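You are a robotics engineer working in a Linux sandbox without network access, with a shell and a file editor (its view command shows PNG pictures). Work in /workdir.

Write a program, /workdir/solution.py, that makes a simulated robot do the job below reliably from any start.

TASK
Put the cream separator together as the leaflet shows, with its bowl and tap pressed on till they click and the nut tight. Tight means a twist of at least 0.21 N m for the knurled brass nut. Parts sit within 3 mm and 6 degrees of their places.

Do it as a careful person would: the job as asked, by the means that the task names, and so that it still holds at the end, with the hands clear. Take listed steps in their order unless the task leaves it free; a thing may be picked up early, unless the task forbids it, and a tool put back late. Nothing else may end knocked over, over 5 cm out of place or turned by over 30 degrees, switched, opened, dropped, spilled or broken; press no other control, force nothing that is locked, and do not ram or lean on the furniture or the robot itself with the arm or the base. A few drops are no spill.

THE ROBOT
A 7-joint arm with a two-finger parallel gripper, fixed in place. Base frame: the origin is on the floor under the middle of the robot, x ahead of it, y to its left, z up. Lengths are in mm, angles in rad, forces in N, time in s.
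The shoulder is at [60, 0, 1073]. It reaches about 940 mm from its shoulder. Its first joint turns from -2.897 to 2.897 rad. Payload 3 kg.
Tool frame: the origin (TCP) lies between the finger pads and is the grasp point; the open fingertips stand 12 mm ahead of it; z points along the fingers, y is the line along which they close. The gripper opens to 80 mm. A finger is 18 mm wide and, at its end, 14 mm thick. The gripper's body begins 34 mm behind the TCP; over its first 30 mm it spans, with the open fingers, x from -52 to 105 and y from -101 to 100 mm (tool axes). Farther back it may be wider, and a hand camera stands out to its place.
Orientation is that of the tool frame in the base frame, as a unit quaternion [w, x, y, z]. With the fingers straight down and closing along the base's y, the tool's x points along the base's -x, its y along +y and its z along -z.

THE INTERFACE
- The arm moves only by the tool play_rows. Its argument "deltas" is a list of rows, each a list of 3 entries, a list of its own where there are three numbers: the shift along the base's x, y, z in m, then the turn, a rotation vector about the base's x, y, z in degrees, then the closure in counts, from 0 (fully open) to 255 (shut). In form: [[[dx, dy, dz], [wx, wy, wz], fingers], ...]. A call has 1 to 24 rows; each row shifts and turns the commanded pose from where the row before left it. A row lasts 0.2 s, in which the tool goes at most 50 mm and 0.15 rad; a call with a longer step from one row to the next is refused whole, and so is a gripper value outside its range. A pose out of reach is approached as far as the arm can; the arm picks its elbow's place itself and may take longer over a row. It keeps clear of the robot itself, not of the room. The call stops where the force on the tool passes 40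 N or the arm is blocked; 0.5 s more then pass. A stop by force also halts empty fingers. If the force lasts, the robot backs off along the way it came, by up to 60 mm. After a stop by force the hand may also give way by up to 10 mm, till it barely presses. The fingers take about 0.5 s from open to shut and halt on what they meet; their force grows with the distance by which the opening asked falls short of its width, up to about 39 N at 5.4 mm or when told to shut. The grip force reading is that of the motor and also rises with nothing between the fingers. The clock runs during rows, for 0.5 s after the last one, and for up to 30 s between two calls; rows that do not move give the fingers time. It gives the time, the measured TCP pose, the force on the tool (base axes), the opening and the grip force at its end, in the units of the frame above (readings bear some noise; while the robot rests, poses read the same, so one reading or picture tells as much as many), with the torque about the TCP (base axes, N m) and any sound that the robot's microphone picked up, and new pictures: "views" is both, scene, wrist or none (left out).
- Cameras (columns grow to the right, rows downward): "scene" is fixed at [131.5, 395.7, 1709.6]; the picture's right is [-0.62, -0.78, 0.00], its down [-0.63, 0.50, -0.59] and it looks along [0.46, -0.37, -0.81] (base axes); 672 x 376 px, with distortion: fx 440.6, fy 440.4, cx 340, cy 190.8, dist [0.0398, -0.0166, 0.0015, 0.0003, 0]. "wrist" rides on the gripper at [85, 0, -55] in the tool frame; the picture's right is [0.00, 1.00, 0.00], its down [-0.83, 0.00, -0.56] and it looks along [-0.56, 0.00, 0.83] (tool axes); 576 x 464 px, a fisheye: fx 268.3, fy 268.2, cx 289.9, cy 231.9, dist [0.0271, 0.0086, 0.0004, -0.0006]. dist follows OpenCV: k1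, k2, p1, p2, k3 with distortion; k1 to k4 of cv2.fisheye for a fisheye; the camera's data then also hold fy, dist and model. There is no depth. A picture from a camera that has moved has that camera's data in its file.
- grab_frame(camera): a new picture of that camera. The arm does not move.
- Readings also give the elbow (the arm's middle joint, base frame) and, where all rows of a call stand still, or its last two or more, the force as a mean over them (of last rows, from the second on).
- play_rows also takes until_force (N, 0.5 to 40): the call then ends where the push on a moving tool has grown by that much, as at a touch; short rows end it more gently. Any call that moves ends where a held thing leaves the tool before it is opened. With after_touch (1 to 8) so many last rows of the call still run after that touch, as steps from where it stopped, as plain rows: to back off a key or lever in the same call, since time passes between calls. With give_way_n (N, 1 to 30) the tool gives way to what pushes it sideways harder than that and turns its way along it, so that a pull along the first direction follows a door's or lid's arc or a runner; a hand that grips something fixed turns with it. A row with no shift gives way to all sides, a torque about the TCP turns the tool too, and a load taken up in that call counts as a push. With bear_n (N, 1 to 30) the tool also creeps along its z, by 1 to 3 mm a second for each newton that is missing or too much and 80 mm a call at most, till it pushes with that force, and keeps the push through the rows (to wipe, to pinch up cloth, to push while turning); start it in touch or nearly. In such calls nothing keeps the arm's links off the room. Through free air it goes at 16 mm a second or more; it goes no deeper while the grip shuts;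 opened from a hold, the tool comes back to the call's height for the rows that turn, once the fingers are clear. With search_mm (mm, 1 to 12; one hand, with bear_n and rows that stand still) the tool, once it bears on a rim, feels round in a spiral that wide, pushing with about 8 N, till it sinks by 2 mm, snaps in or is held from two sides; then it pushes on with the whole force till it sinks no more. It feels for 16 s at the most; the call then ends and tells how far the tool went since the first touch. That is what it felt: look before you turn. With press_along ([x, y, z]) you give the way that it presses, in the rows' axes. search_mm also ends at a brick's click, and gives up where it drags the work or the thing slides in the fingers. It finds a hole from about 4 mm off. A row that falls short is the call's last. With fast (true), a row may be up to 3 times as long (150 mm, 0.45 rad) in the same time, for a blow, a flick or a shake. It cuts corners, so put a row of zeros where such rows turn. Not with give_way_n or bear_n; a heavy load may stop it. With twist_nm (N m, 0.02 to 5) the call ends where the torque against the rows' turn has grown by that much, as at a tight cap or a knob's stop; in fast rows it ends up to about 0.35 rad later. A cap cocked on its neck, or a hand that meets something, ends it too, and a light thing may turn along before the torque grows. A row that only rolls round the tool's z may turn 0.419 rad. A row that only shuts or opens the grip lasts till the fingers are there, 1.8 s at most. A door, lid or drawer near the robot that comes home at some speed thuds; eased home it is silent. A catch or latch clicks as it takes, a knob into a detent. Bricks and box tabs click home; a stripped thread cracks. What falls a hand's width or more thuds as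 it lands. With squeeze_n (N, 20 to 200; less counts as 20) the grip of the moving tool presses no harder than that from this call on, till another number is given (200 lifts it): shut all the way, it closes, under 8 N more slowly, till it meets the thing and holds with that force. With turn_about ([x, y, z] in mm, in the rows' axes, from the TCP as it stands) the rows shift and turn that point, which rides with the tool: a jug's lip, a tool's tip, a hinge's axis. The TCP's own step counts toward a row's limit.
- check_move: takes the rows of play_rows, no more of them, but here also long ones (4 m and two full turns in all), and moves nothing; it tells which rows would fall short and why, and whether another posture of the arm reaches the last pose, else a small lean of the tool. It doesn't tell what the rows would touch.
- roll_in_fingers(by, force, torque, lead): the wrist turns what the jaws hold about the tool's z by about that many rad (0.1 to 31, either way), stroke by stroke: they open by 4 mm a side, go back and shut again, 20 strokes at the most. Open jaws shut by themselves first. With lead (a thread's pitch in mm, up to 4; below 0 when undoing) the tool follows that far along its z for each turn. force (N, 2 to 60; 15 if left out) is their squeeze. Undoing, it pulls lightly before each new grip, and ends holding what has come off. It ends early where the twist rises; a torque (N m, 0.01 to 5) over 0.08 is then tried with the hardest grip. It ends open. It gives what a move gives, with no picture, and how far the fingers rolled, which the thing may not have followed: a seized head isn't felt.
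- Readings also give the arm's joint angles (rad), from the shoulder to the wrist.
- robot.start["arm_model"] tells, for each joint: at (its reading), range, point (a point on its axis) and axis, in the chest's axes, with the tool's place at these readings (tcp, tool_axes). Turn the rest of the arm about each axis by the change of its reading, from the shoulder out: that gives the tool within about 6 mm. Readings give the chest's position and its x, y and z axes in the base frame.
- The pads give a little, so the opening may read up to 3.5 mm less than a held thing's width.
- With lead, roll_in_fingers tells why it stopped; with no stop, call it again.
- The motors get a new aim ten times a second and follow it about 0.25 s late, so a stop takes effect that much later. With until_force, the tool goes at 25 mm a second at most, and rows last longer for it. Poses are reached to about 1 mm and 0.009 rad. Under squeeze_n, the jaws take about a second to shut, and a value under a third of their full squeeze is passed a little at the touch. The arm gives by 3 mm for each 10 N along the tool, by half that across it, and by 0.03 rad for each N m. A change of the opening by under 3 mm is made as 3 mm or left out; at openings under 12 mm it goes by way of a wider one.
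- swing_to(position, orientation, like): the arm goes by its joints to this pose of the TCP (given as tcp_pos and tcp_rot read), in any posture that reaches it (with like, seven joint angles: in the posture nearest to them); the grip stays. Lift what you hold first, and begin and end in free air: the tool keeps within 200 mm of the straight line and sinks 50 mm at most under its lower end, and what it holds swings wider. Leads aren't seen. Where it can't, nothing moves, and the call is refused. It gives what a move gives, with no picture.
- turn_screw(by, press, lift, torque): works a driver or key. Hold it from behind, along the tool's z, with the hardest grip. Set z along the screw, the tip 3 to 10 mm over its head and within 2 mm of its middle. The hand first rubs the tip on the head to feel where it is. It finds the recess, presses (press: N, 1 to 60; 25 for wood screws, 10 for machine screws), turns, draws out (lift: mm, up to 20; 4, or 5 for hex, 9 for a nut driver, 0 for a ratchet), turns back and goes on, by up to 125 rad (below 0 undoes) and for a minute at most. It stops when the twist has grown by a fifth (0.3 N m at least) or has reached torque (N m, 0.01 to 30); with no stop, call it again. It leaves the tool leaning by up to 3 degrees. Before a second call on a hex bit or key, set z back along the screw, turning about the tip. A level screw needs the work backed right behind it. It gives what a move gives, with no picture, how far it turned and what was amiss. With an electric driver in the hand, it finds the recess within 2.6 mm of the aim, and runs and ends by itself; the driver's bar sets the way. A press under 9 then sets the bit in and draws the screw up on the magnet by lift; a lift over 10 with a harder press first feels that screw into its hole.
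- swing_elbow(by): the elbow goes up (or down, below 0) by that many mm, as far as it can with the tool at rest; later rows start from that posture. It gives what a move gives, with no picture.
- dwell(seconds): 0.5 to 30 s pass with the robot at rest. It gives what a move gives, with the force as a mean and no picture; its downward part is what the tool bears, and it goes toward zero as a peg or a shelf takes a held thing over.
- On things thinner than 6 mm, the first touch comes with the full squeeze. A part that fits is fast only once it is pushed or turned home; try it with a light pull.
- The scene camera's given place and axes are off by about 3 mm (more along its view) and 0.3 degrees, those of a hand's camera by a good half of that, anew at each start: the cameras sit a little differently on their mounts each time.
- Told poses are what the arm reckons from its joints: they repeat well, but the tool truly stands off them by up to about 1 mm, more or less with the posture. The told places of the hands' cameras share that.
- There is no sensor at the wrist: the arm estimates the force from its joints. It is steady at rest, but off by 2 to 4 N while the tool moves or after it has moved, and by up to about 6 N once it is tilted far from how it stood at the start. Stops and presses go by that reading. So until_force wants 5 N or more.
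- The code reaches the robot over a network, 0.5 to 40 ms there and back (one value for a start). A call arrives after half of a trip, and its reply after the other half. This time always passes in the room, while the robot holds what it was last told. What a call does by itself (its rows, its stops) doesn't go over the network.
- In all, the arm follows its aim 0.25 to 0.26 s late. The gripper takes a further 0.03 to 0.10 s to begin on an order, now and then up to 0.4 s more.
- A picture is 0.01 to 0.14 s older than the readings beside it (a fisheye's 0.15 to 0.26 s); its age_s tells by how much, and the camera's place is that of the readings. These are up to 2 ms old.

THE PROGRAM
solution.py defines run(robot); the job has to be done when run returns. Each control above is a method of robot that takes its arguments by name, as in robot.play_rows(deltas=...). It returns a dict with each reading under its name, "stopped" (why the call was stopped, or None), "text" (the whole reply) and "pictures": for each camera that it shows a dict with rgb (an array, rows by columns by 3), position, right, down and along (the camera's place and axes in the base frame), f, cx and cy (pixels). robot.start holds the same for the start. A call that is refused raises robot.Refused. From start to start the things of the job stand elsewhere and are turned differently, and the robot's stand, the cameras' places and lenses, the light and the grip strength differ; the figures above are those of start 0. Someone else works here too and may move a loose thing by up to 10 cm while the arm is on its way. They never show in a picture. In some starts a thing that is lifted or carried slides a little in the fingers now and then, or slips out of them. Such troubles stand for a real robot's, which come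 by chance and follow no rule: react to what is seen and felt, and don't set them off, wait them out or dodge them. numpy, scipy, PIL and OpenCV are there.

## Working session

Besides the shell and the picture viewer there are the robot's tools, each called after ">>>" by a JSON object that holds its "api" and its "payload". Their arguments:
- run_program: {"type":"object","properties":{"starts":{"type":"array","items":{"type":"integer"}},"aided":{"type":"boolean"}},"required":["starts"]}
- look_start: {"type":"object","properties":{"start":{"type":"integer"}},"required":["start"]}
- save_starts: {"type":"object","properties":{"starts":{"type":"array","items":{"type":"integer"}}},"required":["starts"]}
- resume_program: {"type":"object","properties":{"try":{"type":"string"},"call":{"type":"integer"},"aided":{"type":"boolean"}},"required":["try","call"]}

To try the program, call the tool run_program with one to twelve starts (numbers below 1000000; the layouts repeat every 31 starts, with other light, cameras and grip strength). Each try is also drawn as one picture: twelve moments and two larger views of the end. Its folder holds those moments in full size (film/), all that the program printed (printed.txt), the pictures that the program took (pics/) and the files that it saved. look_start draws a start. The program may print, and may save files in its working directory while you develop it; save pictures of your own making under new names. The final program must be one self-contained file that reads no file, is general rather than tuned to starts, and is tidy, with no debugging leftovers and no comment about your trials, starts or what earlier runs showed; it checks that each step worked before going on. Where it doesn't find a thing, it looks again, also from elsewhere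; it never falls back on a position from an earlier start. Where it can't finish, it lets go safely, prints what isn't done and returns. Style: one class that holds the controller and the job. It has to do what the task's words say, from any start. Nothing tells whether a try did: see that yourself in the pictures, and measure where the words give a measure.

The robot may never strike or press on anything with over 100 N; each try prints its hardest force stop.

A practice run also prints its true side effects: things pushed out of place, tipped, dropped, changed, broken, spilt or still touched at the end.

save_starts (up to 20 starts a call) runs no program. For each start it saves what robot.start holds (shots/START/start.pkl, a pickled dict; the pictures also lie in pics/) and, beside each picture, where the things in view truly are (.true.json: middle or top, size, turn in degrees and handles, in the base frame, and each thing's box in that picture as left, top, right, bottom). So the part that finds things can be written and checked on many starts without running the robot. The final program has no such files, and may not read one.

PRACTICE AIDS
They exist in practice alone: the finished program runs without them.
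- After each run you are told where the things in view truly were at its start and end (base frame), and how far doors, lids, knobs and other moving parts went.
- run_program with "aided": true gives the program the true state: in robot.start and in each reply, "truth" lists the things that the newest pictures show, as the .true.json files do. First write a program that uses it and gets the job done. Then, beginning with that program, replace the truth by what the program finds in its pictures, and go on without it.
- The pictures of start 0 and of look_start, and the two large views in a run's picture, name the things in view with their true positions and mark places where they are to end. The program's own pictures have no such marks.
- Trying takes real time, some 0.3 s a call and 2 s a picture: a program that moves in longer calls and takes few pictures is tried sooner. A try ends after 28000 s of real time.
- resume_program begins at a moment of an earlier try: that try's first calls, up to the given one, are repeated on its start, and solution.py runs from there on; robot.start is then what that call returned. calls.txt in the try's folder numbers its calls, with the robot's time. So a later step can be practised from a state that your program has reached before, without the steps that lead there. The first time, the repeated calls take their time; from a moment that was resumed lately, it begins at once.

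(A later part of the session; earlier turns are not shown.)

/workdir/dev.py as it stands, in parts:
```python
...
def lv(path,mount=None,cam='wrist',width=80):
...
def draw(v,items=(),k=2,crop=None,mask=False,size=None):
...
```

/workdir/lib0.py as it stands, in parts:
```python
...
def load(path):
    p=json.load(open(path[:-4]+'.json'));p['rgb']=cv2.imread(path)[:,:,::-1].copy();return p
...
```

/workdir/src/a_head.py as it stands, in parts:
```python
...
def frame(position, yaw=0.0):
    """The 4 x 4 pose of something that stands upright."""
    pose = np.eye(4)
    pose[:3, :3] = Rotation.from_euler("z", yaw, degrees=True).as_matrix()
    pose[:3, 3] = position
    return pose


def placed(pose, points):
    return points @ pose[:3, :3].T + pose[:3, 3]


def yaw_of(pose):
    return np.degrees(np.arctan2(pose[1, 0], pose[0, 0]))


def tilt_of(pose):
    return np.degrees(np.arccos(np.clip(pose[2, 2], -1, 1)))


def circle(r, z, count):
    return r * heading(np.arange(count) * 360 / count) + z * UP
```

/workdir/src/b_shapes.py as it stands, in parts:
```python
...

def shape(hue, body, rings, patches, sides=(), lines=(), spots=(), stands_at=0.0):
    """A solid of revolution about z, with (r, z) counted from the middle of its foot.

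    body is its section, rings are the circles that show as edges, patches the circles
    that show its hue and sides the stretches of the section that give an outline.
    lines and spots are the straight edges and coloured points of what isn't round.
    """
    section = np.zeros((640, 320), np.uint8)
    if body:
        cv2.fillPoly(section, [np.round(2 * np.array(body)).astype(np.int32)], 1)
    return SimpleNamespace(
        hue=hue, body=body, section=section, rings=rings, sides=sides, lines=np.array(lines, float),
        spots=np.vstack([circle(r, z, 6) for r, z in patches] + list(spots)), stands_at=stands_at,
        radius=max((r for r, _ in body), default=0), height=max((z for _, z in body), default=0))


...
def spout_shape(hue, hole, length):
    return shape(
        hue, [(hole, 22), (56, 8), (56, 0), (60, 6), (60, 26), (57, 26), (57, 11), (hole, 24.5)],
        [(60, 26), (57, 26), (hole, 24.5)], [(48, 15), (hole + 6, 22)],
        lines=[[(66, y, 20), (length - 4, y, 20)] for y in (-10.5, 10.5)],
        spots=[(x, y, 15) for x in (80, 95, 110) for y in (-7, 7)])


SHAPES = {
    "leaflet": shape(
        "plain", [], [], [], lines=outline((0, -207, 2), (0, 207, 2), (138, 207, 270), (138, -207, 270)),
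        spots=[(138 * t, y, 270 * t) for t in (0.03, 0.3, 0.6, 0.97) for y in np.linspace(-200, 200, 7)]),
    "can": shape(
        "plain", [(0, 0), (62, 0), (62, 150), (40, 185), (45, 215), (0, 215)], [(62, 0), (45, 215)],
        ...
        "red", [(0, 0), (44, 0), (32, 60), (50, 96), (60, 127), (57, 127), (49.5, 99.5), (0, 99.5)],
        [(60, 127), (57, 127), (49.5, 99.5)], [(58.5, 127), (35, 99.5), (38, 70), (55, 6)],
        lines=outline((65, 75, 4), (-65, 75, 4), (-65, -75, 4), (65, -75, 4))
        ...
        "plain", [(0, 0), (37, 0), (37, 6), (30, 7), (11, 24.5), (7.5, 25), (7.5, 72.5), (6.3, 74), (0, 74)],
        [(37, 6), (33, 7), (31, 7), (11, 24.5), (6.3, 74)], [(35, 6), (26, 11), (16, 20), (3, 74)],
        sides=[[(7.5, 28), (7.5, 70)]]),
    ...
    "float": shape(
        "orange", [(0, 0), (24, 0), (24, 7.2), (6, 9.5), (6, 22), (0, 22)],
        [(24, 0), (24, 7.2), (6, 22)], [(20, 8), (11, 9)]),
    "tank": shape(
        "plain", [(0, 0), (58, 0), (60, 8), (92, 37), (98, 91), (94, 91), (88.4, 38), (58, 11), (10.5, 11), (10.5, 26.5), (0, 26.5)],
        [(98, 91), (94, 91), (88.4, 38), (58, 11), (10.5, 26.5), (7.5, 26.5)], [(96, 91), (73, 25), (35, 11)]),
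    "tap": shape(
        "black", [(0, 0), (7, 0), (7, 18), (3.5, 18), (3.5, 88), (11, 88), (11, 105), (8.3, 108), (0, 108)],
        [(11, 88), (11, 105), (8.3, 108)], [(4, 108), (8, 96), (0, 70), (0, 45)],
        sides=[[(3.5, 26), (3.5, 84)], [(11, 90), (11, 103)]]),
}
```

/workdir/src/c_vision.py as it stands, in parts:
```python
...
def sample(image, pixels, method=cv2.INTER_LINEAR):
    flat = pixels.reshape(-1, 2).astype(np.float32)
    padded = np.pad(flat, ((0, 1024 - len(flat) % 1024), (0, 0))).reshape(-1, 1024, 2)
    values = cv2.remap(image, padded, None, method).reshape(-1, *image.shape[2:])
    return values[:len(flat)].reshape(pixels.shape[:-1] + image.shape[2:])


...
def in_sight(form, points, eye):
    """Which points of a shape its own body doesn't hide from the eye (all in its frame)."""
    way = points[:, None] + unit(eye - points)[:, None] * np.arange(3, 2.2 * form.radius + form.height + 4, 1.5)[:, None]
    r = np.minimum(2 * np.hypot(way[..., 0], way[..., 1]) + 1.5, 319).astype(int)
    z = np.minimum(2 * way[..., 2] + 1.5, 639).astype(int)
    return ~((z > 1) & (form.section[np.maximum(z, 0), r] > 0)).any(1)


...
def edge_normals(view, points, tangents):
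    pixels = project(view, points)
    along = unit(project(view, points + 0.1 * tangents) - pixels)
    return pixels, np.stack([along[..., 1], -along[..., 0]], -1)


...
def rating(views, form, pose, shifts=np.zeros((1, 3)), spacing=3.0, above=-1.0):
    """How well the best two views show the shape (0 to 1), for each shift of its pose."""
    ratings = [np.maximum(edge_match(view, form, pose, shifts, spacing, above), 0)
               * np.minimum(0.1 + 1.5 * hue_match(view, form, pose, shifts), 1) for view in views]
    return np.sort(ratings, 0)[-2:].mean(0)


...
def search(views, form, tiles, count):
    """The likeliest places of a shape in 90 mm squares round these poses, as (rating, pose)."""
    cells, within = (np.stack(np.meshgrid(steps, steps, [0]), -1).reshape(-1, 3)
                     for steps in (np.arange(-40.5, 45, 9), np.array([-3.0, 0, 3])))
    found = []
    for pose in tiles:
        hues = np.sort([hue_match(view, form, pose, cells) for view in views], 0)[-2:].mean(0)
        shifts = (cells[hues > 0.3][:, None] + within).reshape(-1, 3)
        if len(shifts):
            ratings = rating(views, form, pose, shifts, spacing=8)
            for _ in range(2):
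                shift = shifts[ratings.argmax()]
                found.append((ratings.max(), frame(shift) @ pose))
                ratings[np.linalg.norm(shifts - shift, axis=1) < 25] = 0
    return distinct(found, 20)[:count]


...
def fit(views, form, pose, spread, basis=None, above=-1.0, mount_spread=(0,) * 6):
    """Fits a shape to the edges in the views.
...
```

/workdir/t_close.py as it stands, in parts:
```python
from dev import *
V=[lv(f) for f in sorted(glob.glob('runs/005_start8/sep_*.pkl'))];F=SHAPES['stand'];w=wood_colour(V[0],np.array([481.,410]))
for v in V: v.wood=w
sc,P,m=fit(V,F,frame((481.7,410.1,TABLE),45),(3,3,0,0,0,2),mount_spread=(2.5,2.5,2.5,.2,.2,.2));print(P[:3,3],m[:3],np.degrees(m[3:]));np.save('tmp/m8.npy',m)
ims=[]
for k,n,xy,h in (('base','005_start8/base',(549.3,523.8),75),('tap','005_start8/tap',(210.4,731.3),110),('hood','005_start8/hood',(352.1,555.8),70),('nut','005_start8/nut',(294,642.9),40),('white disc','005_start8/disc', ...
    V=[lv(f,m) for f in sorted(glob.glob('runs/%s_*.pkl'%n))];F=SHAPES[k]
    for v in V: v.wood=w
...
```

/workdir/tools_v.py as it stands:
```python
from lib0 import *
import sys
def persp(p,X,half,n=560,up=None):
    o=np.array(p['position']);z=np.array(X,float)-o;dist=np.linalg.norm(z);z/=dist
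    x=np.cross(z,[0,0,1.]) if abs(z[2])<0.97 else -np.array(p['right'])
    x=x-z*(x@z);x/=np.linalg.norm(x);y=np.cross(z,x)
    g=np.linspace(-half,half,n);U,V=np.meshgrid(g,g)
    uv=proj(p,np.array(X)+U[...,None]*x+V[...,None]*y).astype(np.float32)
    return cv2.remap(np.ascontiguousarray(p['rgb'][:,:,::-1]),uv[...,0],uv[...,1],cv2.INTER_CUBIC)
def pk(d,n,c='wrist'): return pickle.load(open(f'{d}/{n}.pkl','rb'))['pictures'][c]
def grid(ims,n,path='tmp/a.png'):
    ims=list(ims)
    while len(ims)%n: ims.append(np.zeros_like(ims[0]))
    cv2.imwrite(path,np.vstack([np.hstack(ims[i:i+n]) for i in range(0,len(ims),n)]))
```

View /workdir/tmp/a.png

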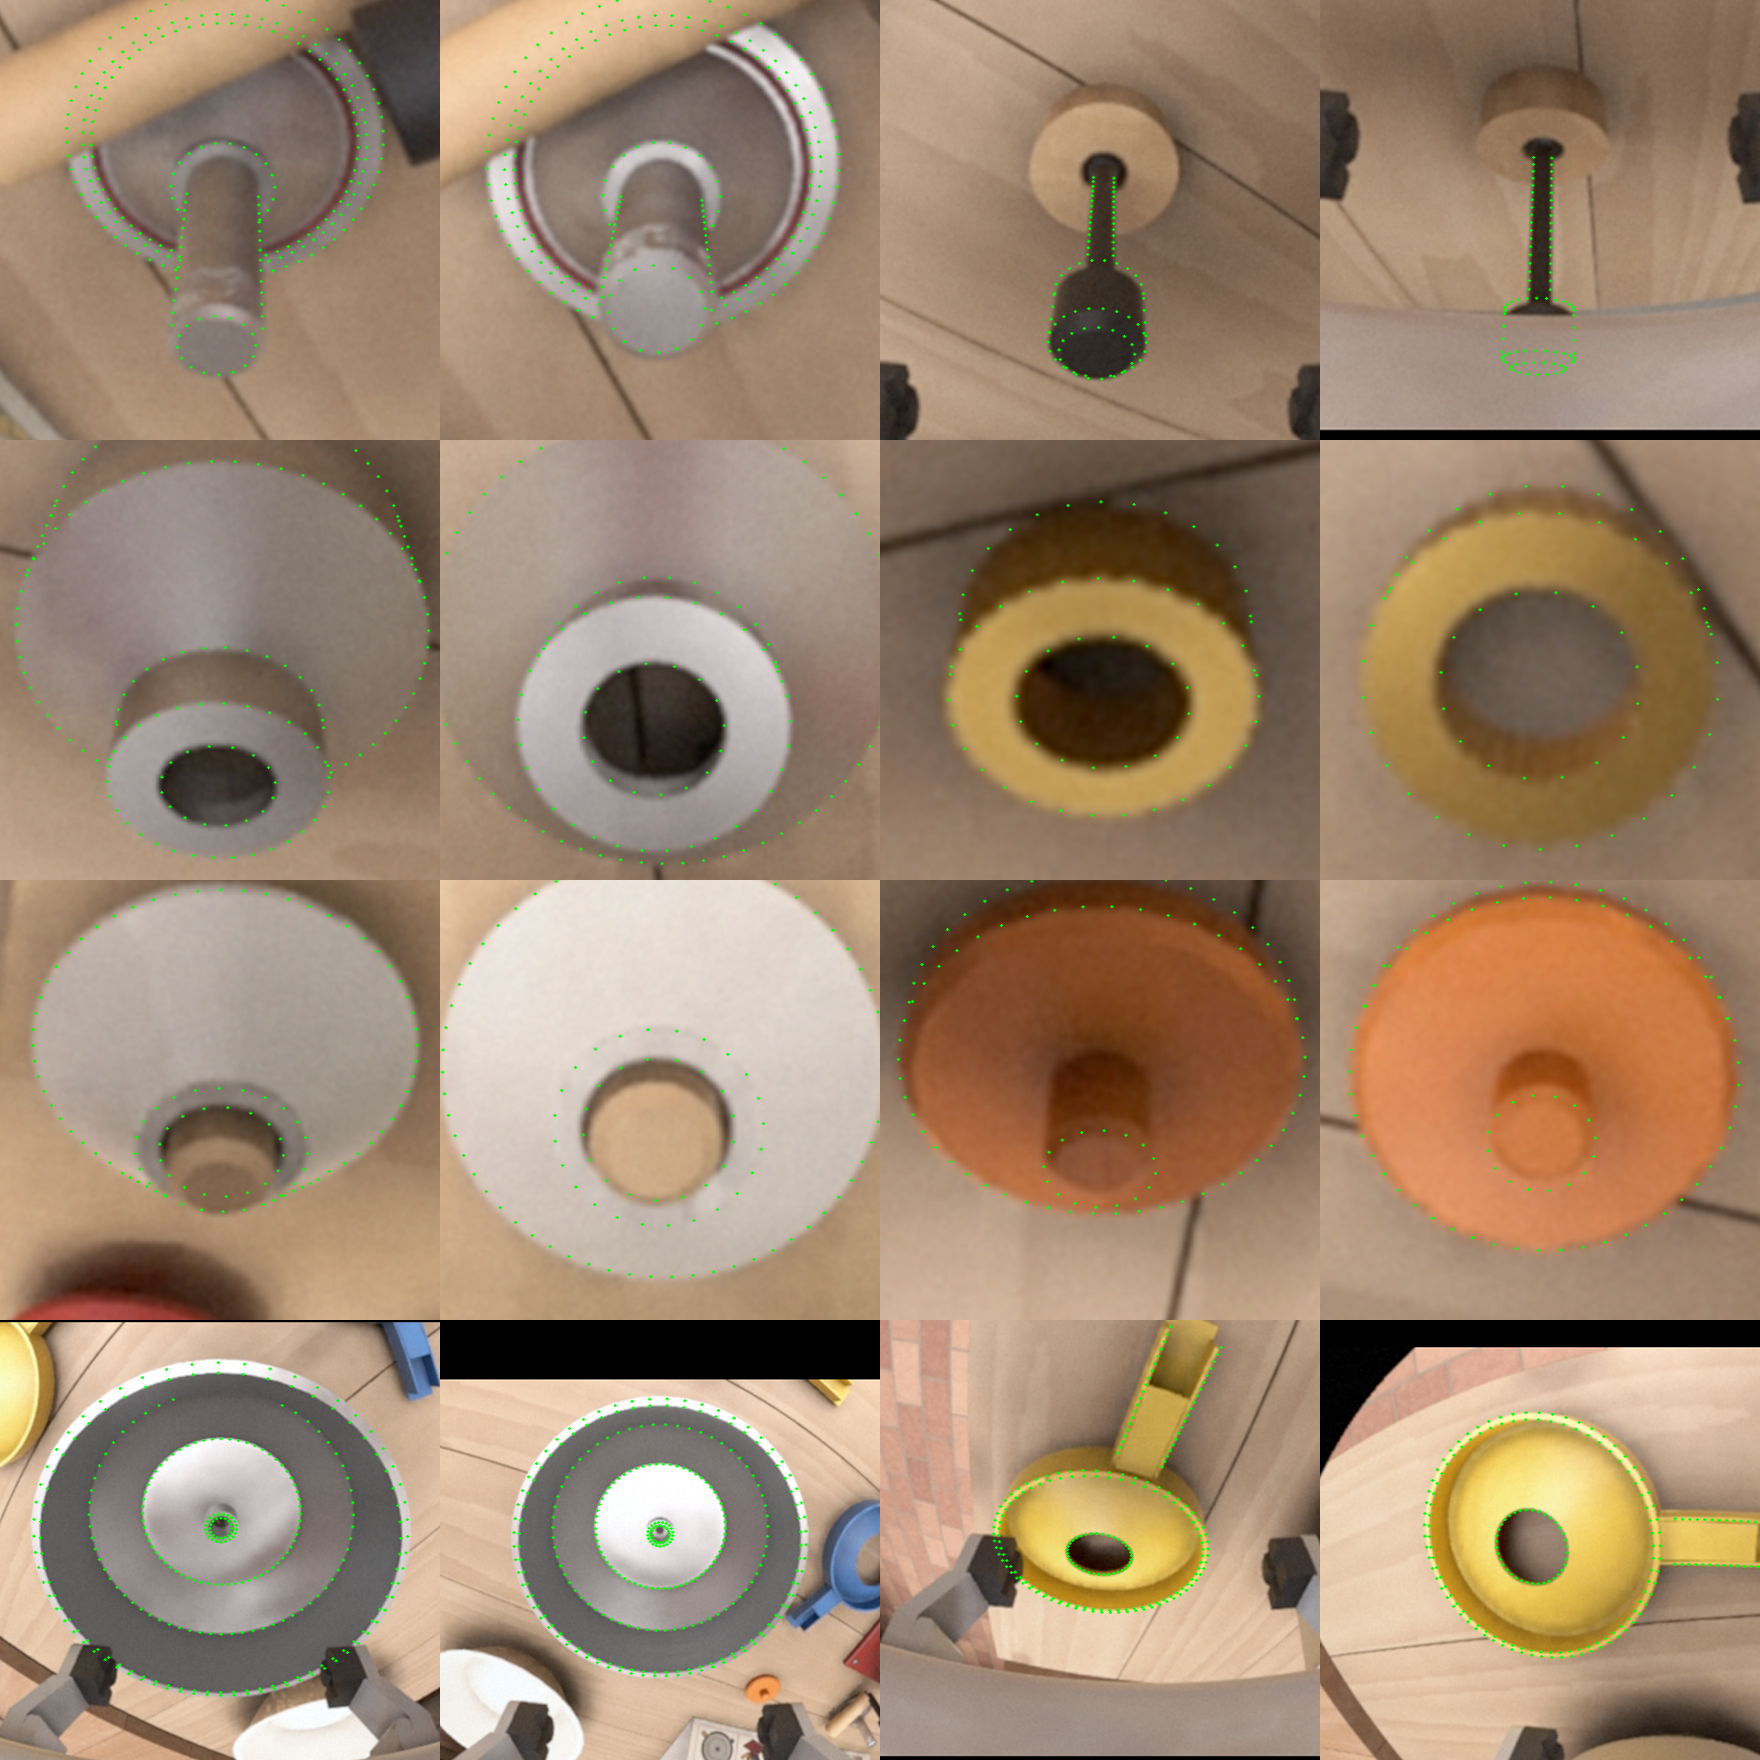

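```bash
cd /workdir; cat > t_ring.py <<'E'
from dev import *
m=np.load('tmp/m8.npy');w=np.array([.19,.2,4.9])
def strength(V,F,P,r,z):
    tot=[]
    for v in V:
        pts=circle(r,z,48);tan=np.cross(UP,pts)/r;k=VIS[id(v)]
        u,n=edge_normals(v,placed(P,pts[k]),tan[k]@P[:3,:3].T);gx,gy=(sample(g,u,cv2.INTER_CUBIC) for g in (v.gx,v.gy))
        tot.append(np.sqrt(np.linalg.norm(gx*n[:,:1]+gy*n[:,1:],axis=1))*(sample(v.clear,u)>.99))
    return np.concatenate(tot).mean()
for k,n,xy in (('stand','005_start8/sep',(481.7,410.1)),('base','005_start8/base',(549.3,523.8)),('tap','005_start8/tap',(210.4,731.3)),('hood','005_start8/hood',(352.1,555.8)),('nut','005_start8/nut',(294,642.9)),('white disc','005_start8/disc',(157.5,433.4)),('float','006_start8/float',(695.2,403.1)),('tank','006_start8/tank',(751.5,167.7)),('yellow spout','006_start8/yellow',(636.5,-7.1)),('blue spout','006_start8/blue',(545.8,256.5)),('chamber','005_start8/cham',(346.8,350.8)),('red disc','006_start8/red',(222.4,498.7))):
    V=[lv(f,m) for f in sorted(glob.glob('runs/%s_*.pkl'%n))];F=SHAPES[k]
    P=frame((*xy,TABLE+F.stands_at),{'yellow spout':129,'blue spout':28,'stand':45}.get(k,0));r,P,_=fit(V,F,P,(2,2,0,0,0,len(F.lines)));out=''
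    for r,z in F.rings:
        VIS={id(v):in_sight(F,circle(r,z,48),placed(np.linalg.inv(P),v.position)) for v in V}
        if sum(x.sum() for x in VIS.values())==0: out+=' (%g,%g)hidden'%(r,z);continue
        b=max((strength(V,F,P,r+a,z+c),a,c) for a in np.arange(-1.2,1.21,.2) for c in np.arange(-2.1,2.11,.3))
        out+=' (%g%+.1f,%g%+.1f|%.2f %d%%)'%(r,b[1],z,b[2],b[0],100*np.mean(list(VIS.values())))
    print(k,out)
E
python t_ring.py; cat > t_tap.py <<'E'
from dev import *
m=np.load('tmp/m8.npy');ims=[];F=SHAPES['tap']
for n in ('tap_g','tap_h','tap_t'):
    v=lv('runs/011_start8/%s.pkl'%n,m,width=21);P=frame(v.tool[:3,3]-98*UP,45)
    r,P2,_=fit([v],F,P,(1.5,.3,2,.5,4,0),basis=frame(v.tool[:3,3],45));print(r,placed(np.linalg.inv(v.tool),P2[:3,3]).round(1),tilt_of(P2))
    ims.append(draw(v,[(F,P2)],crop=(P2[:3,3]+UP*50,110),size=660));
    ims.append(draw(v,[],crop=(P2[:3,3]+UP*10,33),size=660))
grid(ims[::2]+ims[1::2],3)
E
python t_tap.py
```

```text
stand  (60-0.0,127+0.0|0.49 100%) (57+0.2,127+0.6|0.57 100%) (49.5-0.2,99.5-0.3|0.50 81%)
base  (37-0.0,6-0.3|0.30 90%) (33-1.2,7-1.8|0.37 89%) (31-0.0,7-0.3|0.40 89%) (11-0.0,24.5+0.0|0.38 73%) (6.3+1.2,74-1.5|0.31 100%)
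tap  (11-0.4,88+1.8|0.39 53%) (11-0.2,105-0.3|0.37 78%) (8.3-0.4,108-0.3|0.30 100%)
hood  (35-0.2,0-1.5|0.22 31%) (35-0.0,26.6+0.0|0.29 84%) (15.5-0.0,46+0.6|0.35 47%) (15.5-0.0,58-0.3|0.37 100%) (8+0.2,58+0.0|0.68 100%)
nut  (14-0.4,0-0.6|0.40 48%) (14-0.2,12-0.3|0.42 100%) (7.8+0.2,12+0.0|0.61 100%)
white disc  (29+0.2,1.3+0.0|0.43 82%) (11.5-1.2,21+1.8|0.30 100%) (8.3+0.2,21+0.0|0.49 100%)
float  (24-0.2,0+1.2|0.39 45%) (24-0.2,7.2+0.0|0.40 100%) (6-0.0,22-2.1|0.32 100%)
tank  (98+1.2,91+0.9|0.31 100%) (94-0.0,91+0.6|0.52 100%) (88.4-0.0,38-0.3|0.45 84%) (58+0.4,11-1.5|0.53 90%) (10.5-1.2,26.5-0.3|0.53 100%) (7.5+1.0,26.5-0.9|0.60 100%)
yellow spout  (60-1.2,26-2.1|0.39 100%) (57-0.0,26-0.6|0.41 100%) (18+0.4,24.5+0.0|0.57 100%)
blue spout  (60-1.2,26-2.1|0.50 100%) (57-0.0,26-0.3|0.65 100%) (29+0.6,24.5-0.6|0.58 100%)
chamber  (60-0.0,46+0.0|0.50 100%) (57+0.2,46-0.6|0.46 100%) (29-0.0,32.4+0.3|0.38 100%) (26-0.2,32.4+0.0|0.48 100%)
red disc  (29-0.0,1.3+0.3|0.43 83%) (11.5-0.0,30-0.6|0.41 100%) (8.3-0.0,30-0.3|0.57 100%)
0.6504755887118253 [ 4.6  0.6 98.8] 1.6326249097129113
0.7238965467973189 [ 6.1  0.5 98.7] 2.42934111783335
0.7106624950062145 [ 6.   0.4 98.6] 2.3032980945519954
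```

View /workdir/tmp/a.png

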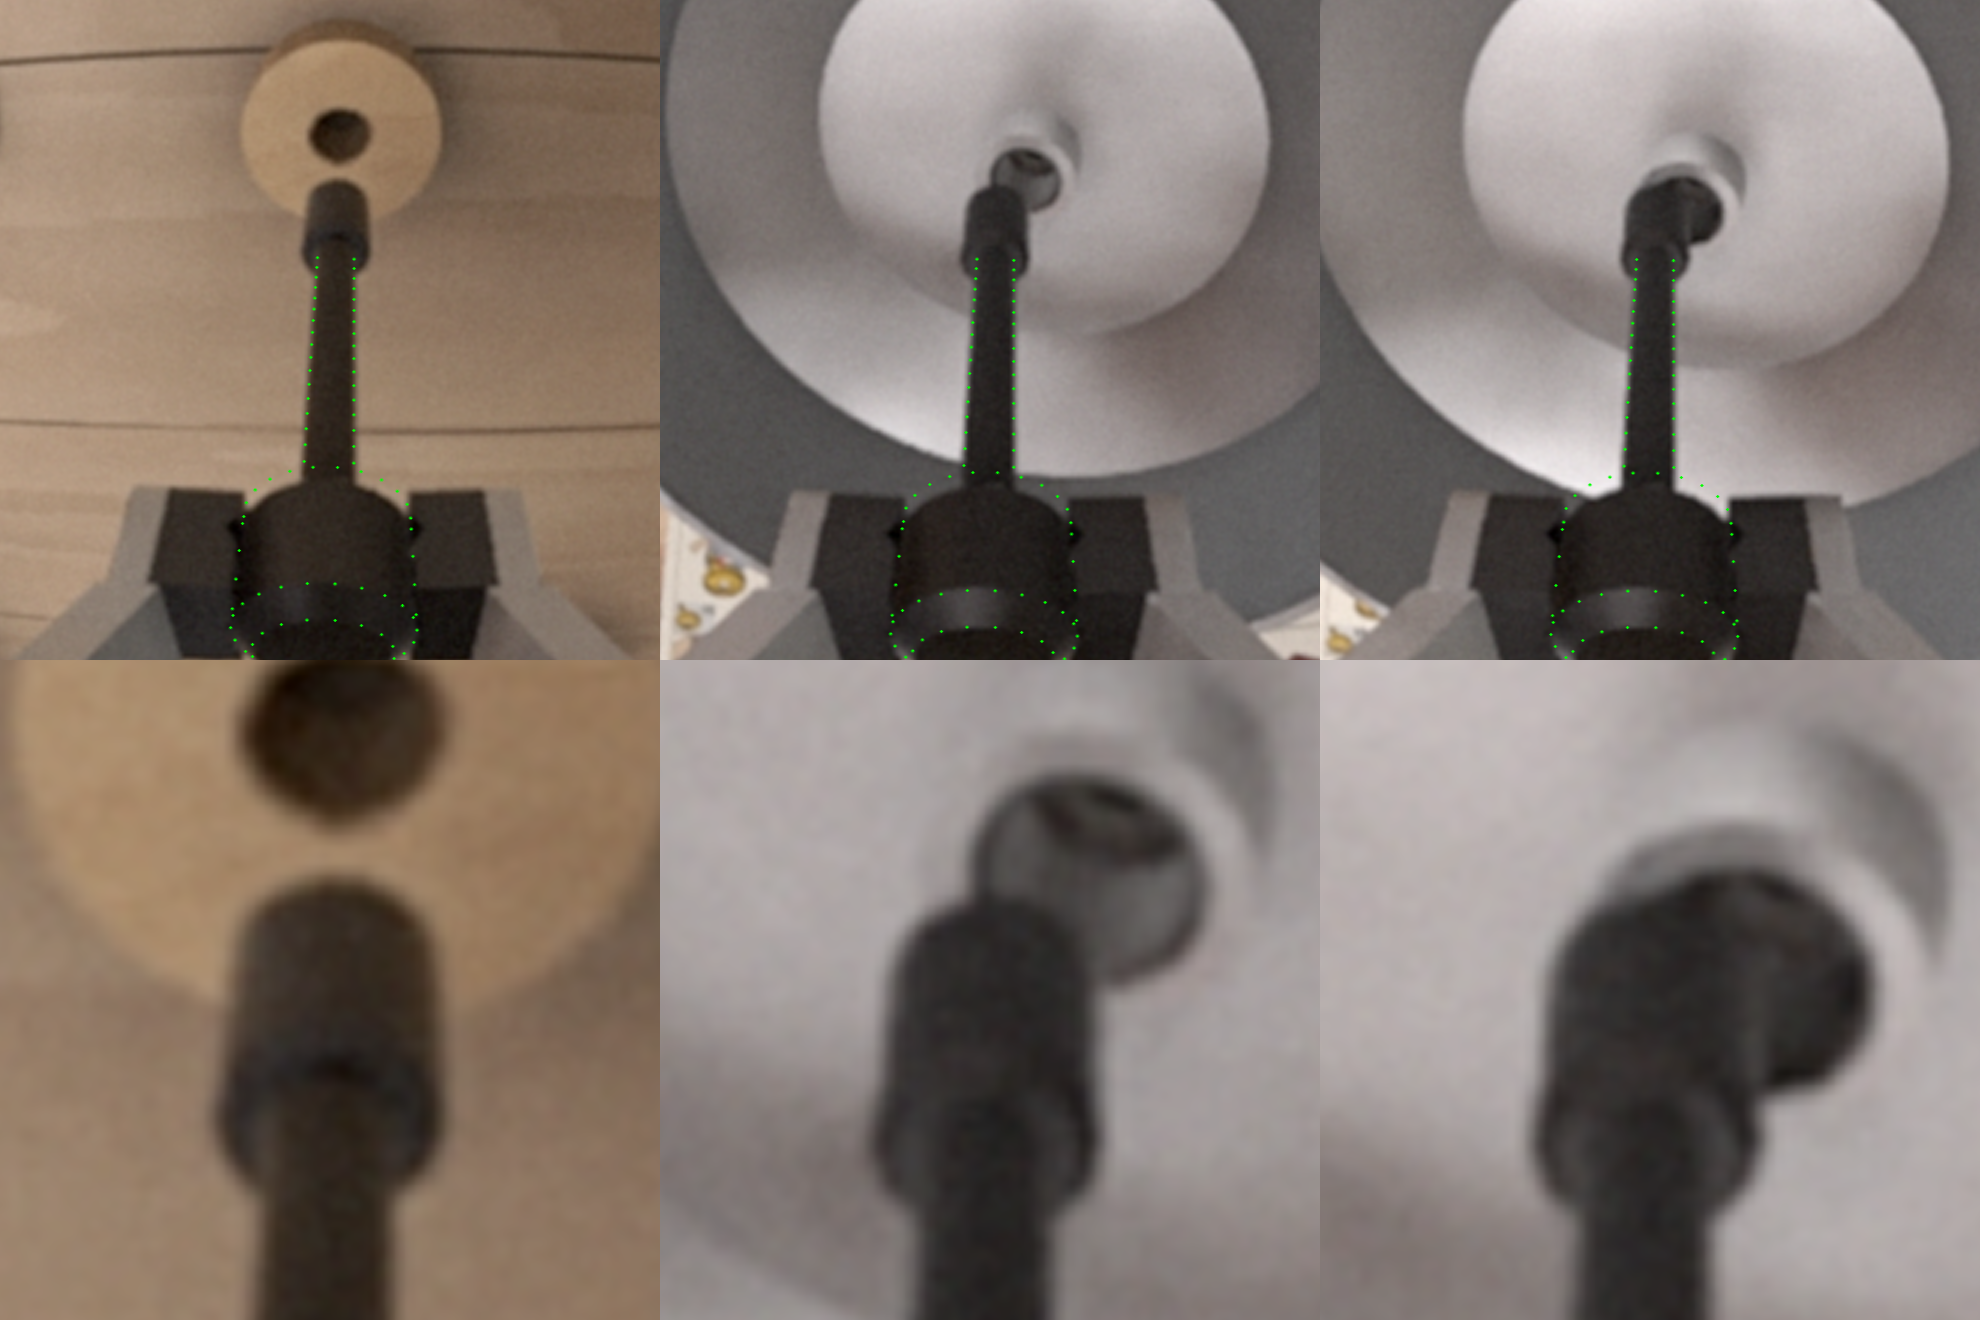

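```bash
cd /workdir; python - <<'E'
s=open('src/b_shapes.py').read()
s=s.replace('[(60, 127), (57, 127), (49.5, 99.5)], [(58.5','[(60, 127), (57.1, 127.2), (49.3, 99.2)], [(58.5')
s=s.replace('[(37, 6), (33, 7), (31, 7), (11, 24.5), (6.3, 74)]','[(37, 5.8), (32.7, 6.3), (31, 6.7), (11, 24.5), (7.5, 72.5), (6.3, 74)]')
s=s.replace('(6, 9.5), (6, 22), (0, 22)],\n        [(24, 0), (24, 7.2), (6, 22)]','(6, 9.5), (6, 21), (0, 22)],\n        [(23.8, 1), (23.8, 7.2), (6, 20)]')
s=s.replace('[(98, 91), (94, 91), (88.4, 38), (58, 11), (10.5, 26.5), (7.5, 26.5)]','[(100, 91), (94, 91), (88.4, 37.7), (58.2, 9.8), (8.4, 25.7)]')
s=s.replace('(58, 11), (10.5, 11), (10.5, 26.5), (0, 26.5)]','(58, 9.8), (10.5, 9.8), (10.5, 25.7), (0, 25.7)]')
a=s.index('    "tap": shape(')
s=s[:a]+'''    "tap": shape(
        "black", [(0, 0), (6.8, 0), (6.8, 21), (3.5, 22), (3.5, 89), (11, 90), (11, 105), (8, 108), (0, 108)],
        [(6.8, 1), (10.8, 90), (10.8, 104.7), (8, 107.7)], [(4, 108), (8, 96), (0, 70), (0, 45)],
        sides=[[(6.8, 3), (6.8, 20)], [(3.5, 26), (3.5, 84)], [(10.8, 91), (10.8, 103)]], sunk=22),
}


'''
s=s.replace('spots=(), stands_at=0.0):','spots=(), stands_at=0.0, sunk=-1.0):').replace('stands_at=stands_at,','stands_at=stands_at, sunk=sunk,')
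s=s.replace("what isn't round.\n","what isn't round.\n    A part waits stands_at above the table, hidden in a holder up to sunk.\n")
s=s.replace("(hole, 24.5)], [(48, 15)","(hole + 0.5, 24.3)], [(48, 15)").replace("[(60, 26), (57, 26), (hole + 0.5","[(60, 25.7), (57, 25.6), (hole + 0.5")
open('src/b_shapes.py','w').write(s)
s=open('src/c_vision.py').read()
s=s.replace("ratings = rating(views, form, pose, shifts, spacing=8)","ratings = rating(views, form, pose, shifts, 8, form.sunk)")
open('src/c_vision.py','w').write(s)
E
python t_ring.py | grep tank; cat > t_hand.py <<'E'
from dev import *
m=np.load('tmp/m8.npy');ims=[];S=np.array([481.75,410.03,0])
def tyaw(T): return np.degrees(np.arctan2(-T[1,0],-T[0,0]))
for k,f,w,off,dz,yaw in (('tank','011_start8/tank_g0',2.6,94.3,72.5,0),('tank','011_start8/tank_g',2.6,94.3,72.5,0),('tank','011_start8/tank_h',2.6,94.3,72.5,0),('tank','011_start8/tank_t',2.6,94.3,72.5,0),('tap','011_start8/tap_g',21,0,98,0),('tap','011_start8/tap_h',21,0,98,0),
   ('blue spout','009_start8/blue_g',2,58.5,35,0),('blue spout','009_start8/blue_h',2,58.5,35,0),('yellow spout','009_start8/yellow_g',1,58.5,30.5,90),('yellow spout','009_start8/yellow_h',1,58.5,30.5,90),('chamber','009_start8/cham_g',57,0,35.4,0),('chamber','009_start8/cham_h',57,0,35.4,0),
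   ('base','007_start8/base_h',15,0,60,0),('white disc','007_start8/d0_g',57,0,8,0),('white disc','007_start8/d0_h',57,0,8,0),('hood','008_start8/hood_g',28,0,59,0),('hood','008_start8/hood_h',28,0,59,0),('nut','008_start8/nut_g',25,0,13.5,0),('nut','008_start8/nut_h',25,0,13.5,0)):
    v=lv('runs/%s.pkl'%f,m,width=w);F=SHAPES[k];y=tyaw(v.tool);B=frame(v.tool[:3,3],y);P=B@frame((0,off,-dz),yaw)
    r,P2,_=fit([v],F,P,(2,1 if off else .3,2,1 if off else .3,3,2 if off else 0),basis=B);L=np.linalg.inv(B)@P2
    print(k,f[11:],round(r,2),(L[:3,3]-[0,off,-dz]).round(1),Rotation.from_matrix(L[:3,:3]).as_euler('xyz',degrees=True).round(1),'rel S',(P2[:3,3]-S).round(1))
    if f[-1]=='h': ims.append(draw(v,[(F,P2)],k=1))
for k,f,z,w in (('tank','011_start8/tank_r',942,30),('tank','011_start8/tap_h',942,21),('blue spout','009_start8/blue_r',862,14),('yellow spout','009_start8/yellow_r',882,14),('chamber','009_start8/cham_r',902,66),('base','007_start8/base_done',844,50),('white disc','007_start8/d0_r',851,70),('red disc','008_start8/discs_done',871,70),('hood','008_start8/hood_done',849,60)):
    v=lv('runs/%s.pkl'%f,m,width=w);F=SHAPES[k];P=frame(S+z*UP,{'blue spout':170,'yellow spout':-80}.get(k,0))
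    r,P2,_=fit([v],F,P,(2,2,3,3,3,3*len(F.lines)));print(k,f[11:],round(r,2),(P2[:3,3]-P[:3,3]).round(1),round(tilt_of(P2),1),round(yaw_of(P2),1))
    if k in('tank','white disc','hood'): ims.append(draw(v,[(F,P2)],k=1))
grid(ims,4)
E
python t_hand.py
```

```text
tank  (100-0.6,91+0.6|0.31 100%) (94+0.2,91+0.6|0.53 100%) (88.4+0.2,37.7-0.6|0.45 84%) (58.2+0.4,9.8-0.6|0.53 90%) (8.4-0.0,25.7-0.3|0.60 100%)
tank tank_g0 0.72 [-10.5  -2.2  -0.3] [-0.3  0.3  4.7] rel S [ 266.6 -232.6  739.9]
tank tank_g 0.72 [-10.6  -3.6  -2.1] [-1.3  0.5  4.7] rel S [ 264.9 -233.   767.7]
tank tank_h 0.72 [-10.4  -3.4  -1.9] [-1.2  0.4  4.7] rel S [ -9.2   5.8 965. ]
tank tank_t 0.73 [-10.8  -2.2  -0.3] [-0.3  0.6  4.7] rel S [ -8.6   6.8 947.7]
tap tap_g 0.81 [-1.1 -0.4 -0.3] [-0.1 -0.2 -0. ] rel S [-271.2  320.8  799.7]
tap tap_h 0.82 [-1.3 -0.7 -0.3] [-0.3 -0.  -0. ] rel S [-1.000e-01 -7.000e-01  9.869e+02]
blue spout blue_g 0.84 [ 0.7 -0.8  0.5] [-0.2  0.  -0.9] rel S [  65.6 -154.2  769.8]
blue spout blue_h 0.91 [ 0.7 -0.9  0.8] [-0.3  0.2 -1.4] rel S [1.10e+00 6.00e-01 8.73e+02]
yellow spout yellow_g 0.81 [-0.6 -1.6 -1. ] [-0.   1.3 89.8] rel S [ 155.8 -418.2  769. ]
yellow spout yellow_h 0.86 [-0.4 -1.7 -1.1] [-0.6  1.6 88.4] rel S [6.000e-01 1.100e+00 8.965e+02]
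chamber cham_g 0.71 [-0.6 -0.1 -0.1] [ 0.1 -0.1 -0. ] rel S [-134.4  -59.   769.5]
chamber cham_h 0.78 [-0.7 -0.4 -0.2] [-0.2 -0.   0. ] rel S [ 1.000e-01 -9.000e-01  9.188e+02]
base base_h 0.74 [-0.8 -0.2 -0.2] [-0.   0.2 -0. ] rel S [-8.000e-01 -9.000e-01  8.653e+02]
white disc d0_g 0.51 [ 1.3 -0.2  6.8] [ 0.   1.1 -0. ] rel S [-322.9   24.   767.7]
white disc d0_h 0.52 [-0.7 -0.1  6.7] [ 0.  -0.7  0. ] rel S [ 2.000e-01 -3.000e-01  9.196e+02]
hood hood_g 0.72 [-3.2 -0.2 -0.5] [-0.   0.3  0. ] rel S [-130.6  144.6  739.6]
hood hood_h 0.82 [-3.5 -0.3 -0.4] [-0.1  0.6 -0. ] rel S [ -1.5  -2.5 920.9]
nut nut_g 0.76 [-0.2 -0.1 -0.5] [-0.  -0.1 -0. ] rel S [-187.8  233.   739.6]
nut nut_h 0.59 [-0.3 -0.1 -0.5] [-0.   1.3 -0. ] rel S [6.000e-01 4.000e-01 9.266e+02]
tank tank_r 0.58 [-6.4  5.6  0.2] 8.2 0.2
tank tap_h 0.75 [-8.1  6.7  3.9] 9.8 0.3
blue spout blue_r 0.91 [ 0.8  0.9 -0.3] 0.3 168.3
yellow spout yellow_r 0.87 [1.4 1.3 0.2] 0.1 -80.2
chamber cham_r 0.82 [-0.1 -0.5  0.1] 0.2 0.0
base base_done 0.69 [-0.2 -0.6  1.1] 0.2 -0.0
white disc d0_r 0.62 [ 1.  -0.2  0.4] 1.3 -0.0
red disc discs_done 0.58 [-0.1 -0.5 -0.1] 1.1 -0.0
hood hood_done 0.82 [-0.3  0.1  0.4] 0.7 -0.0
```

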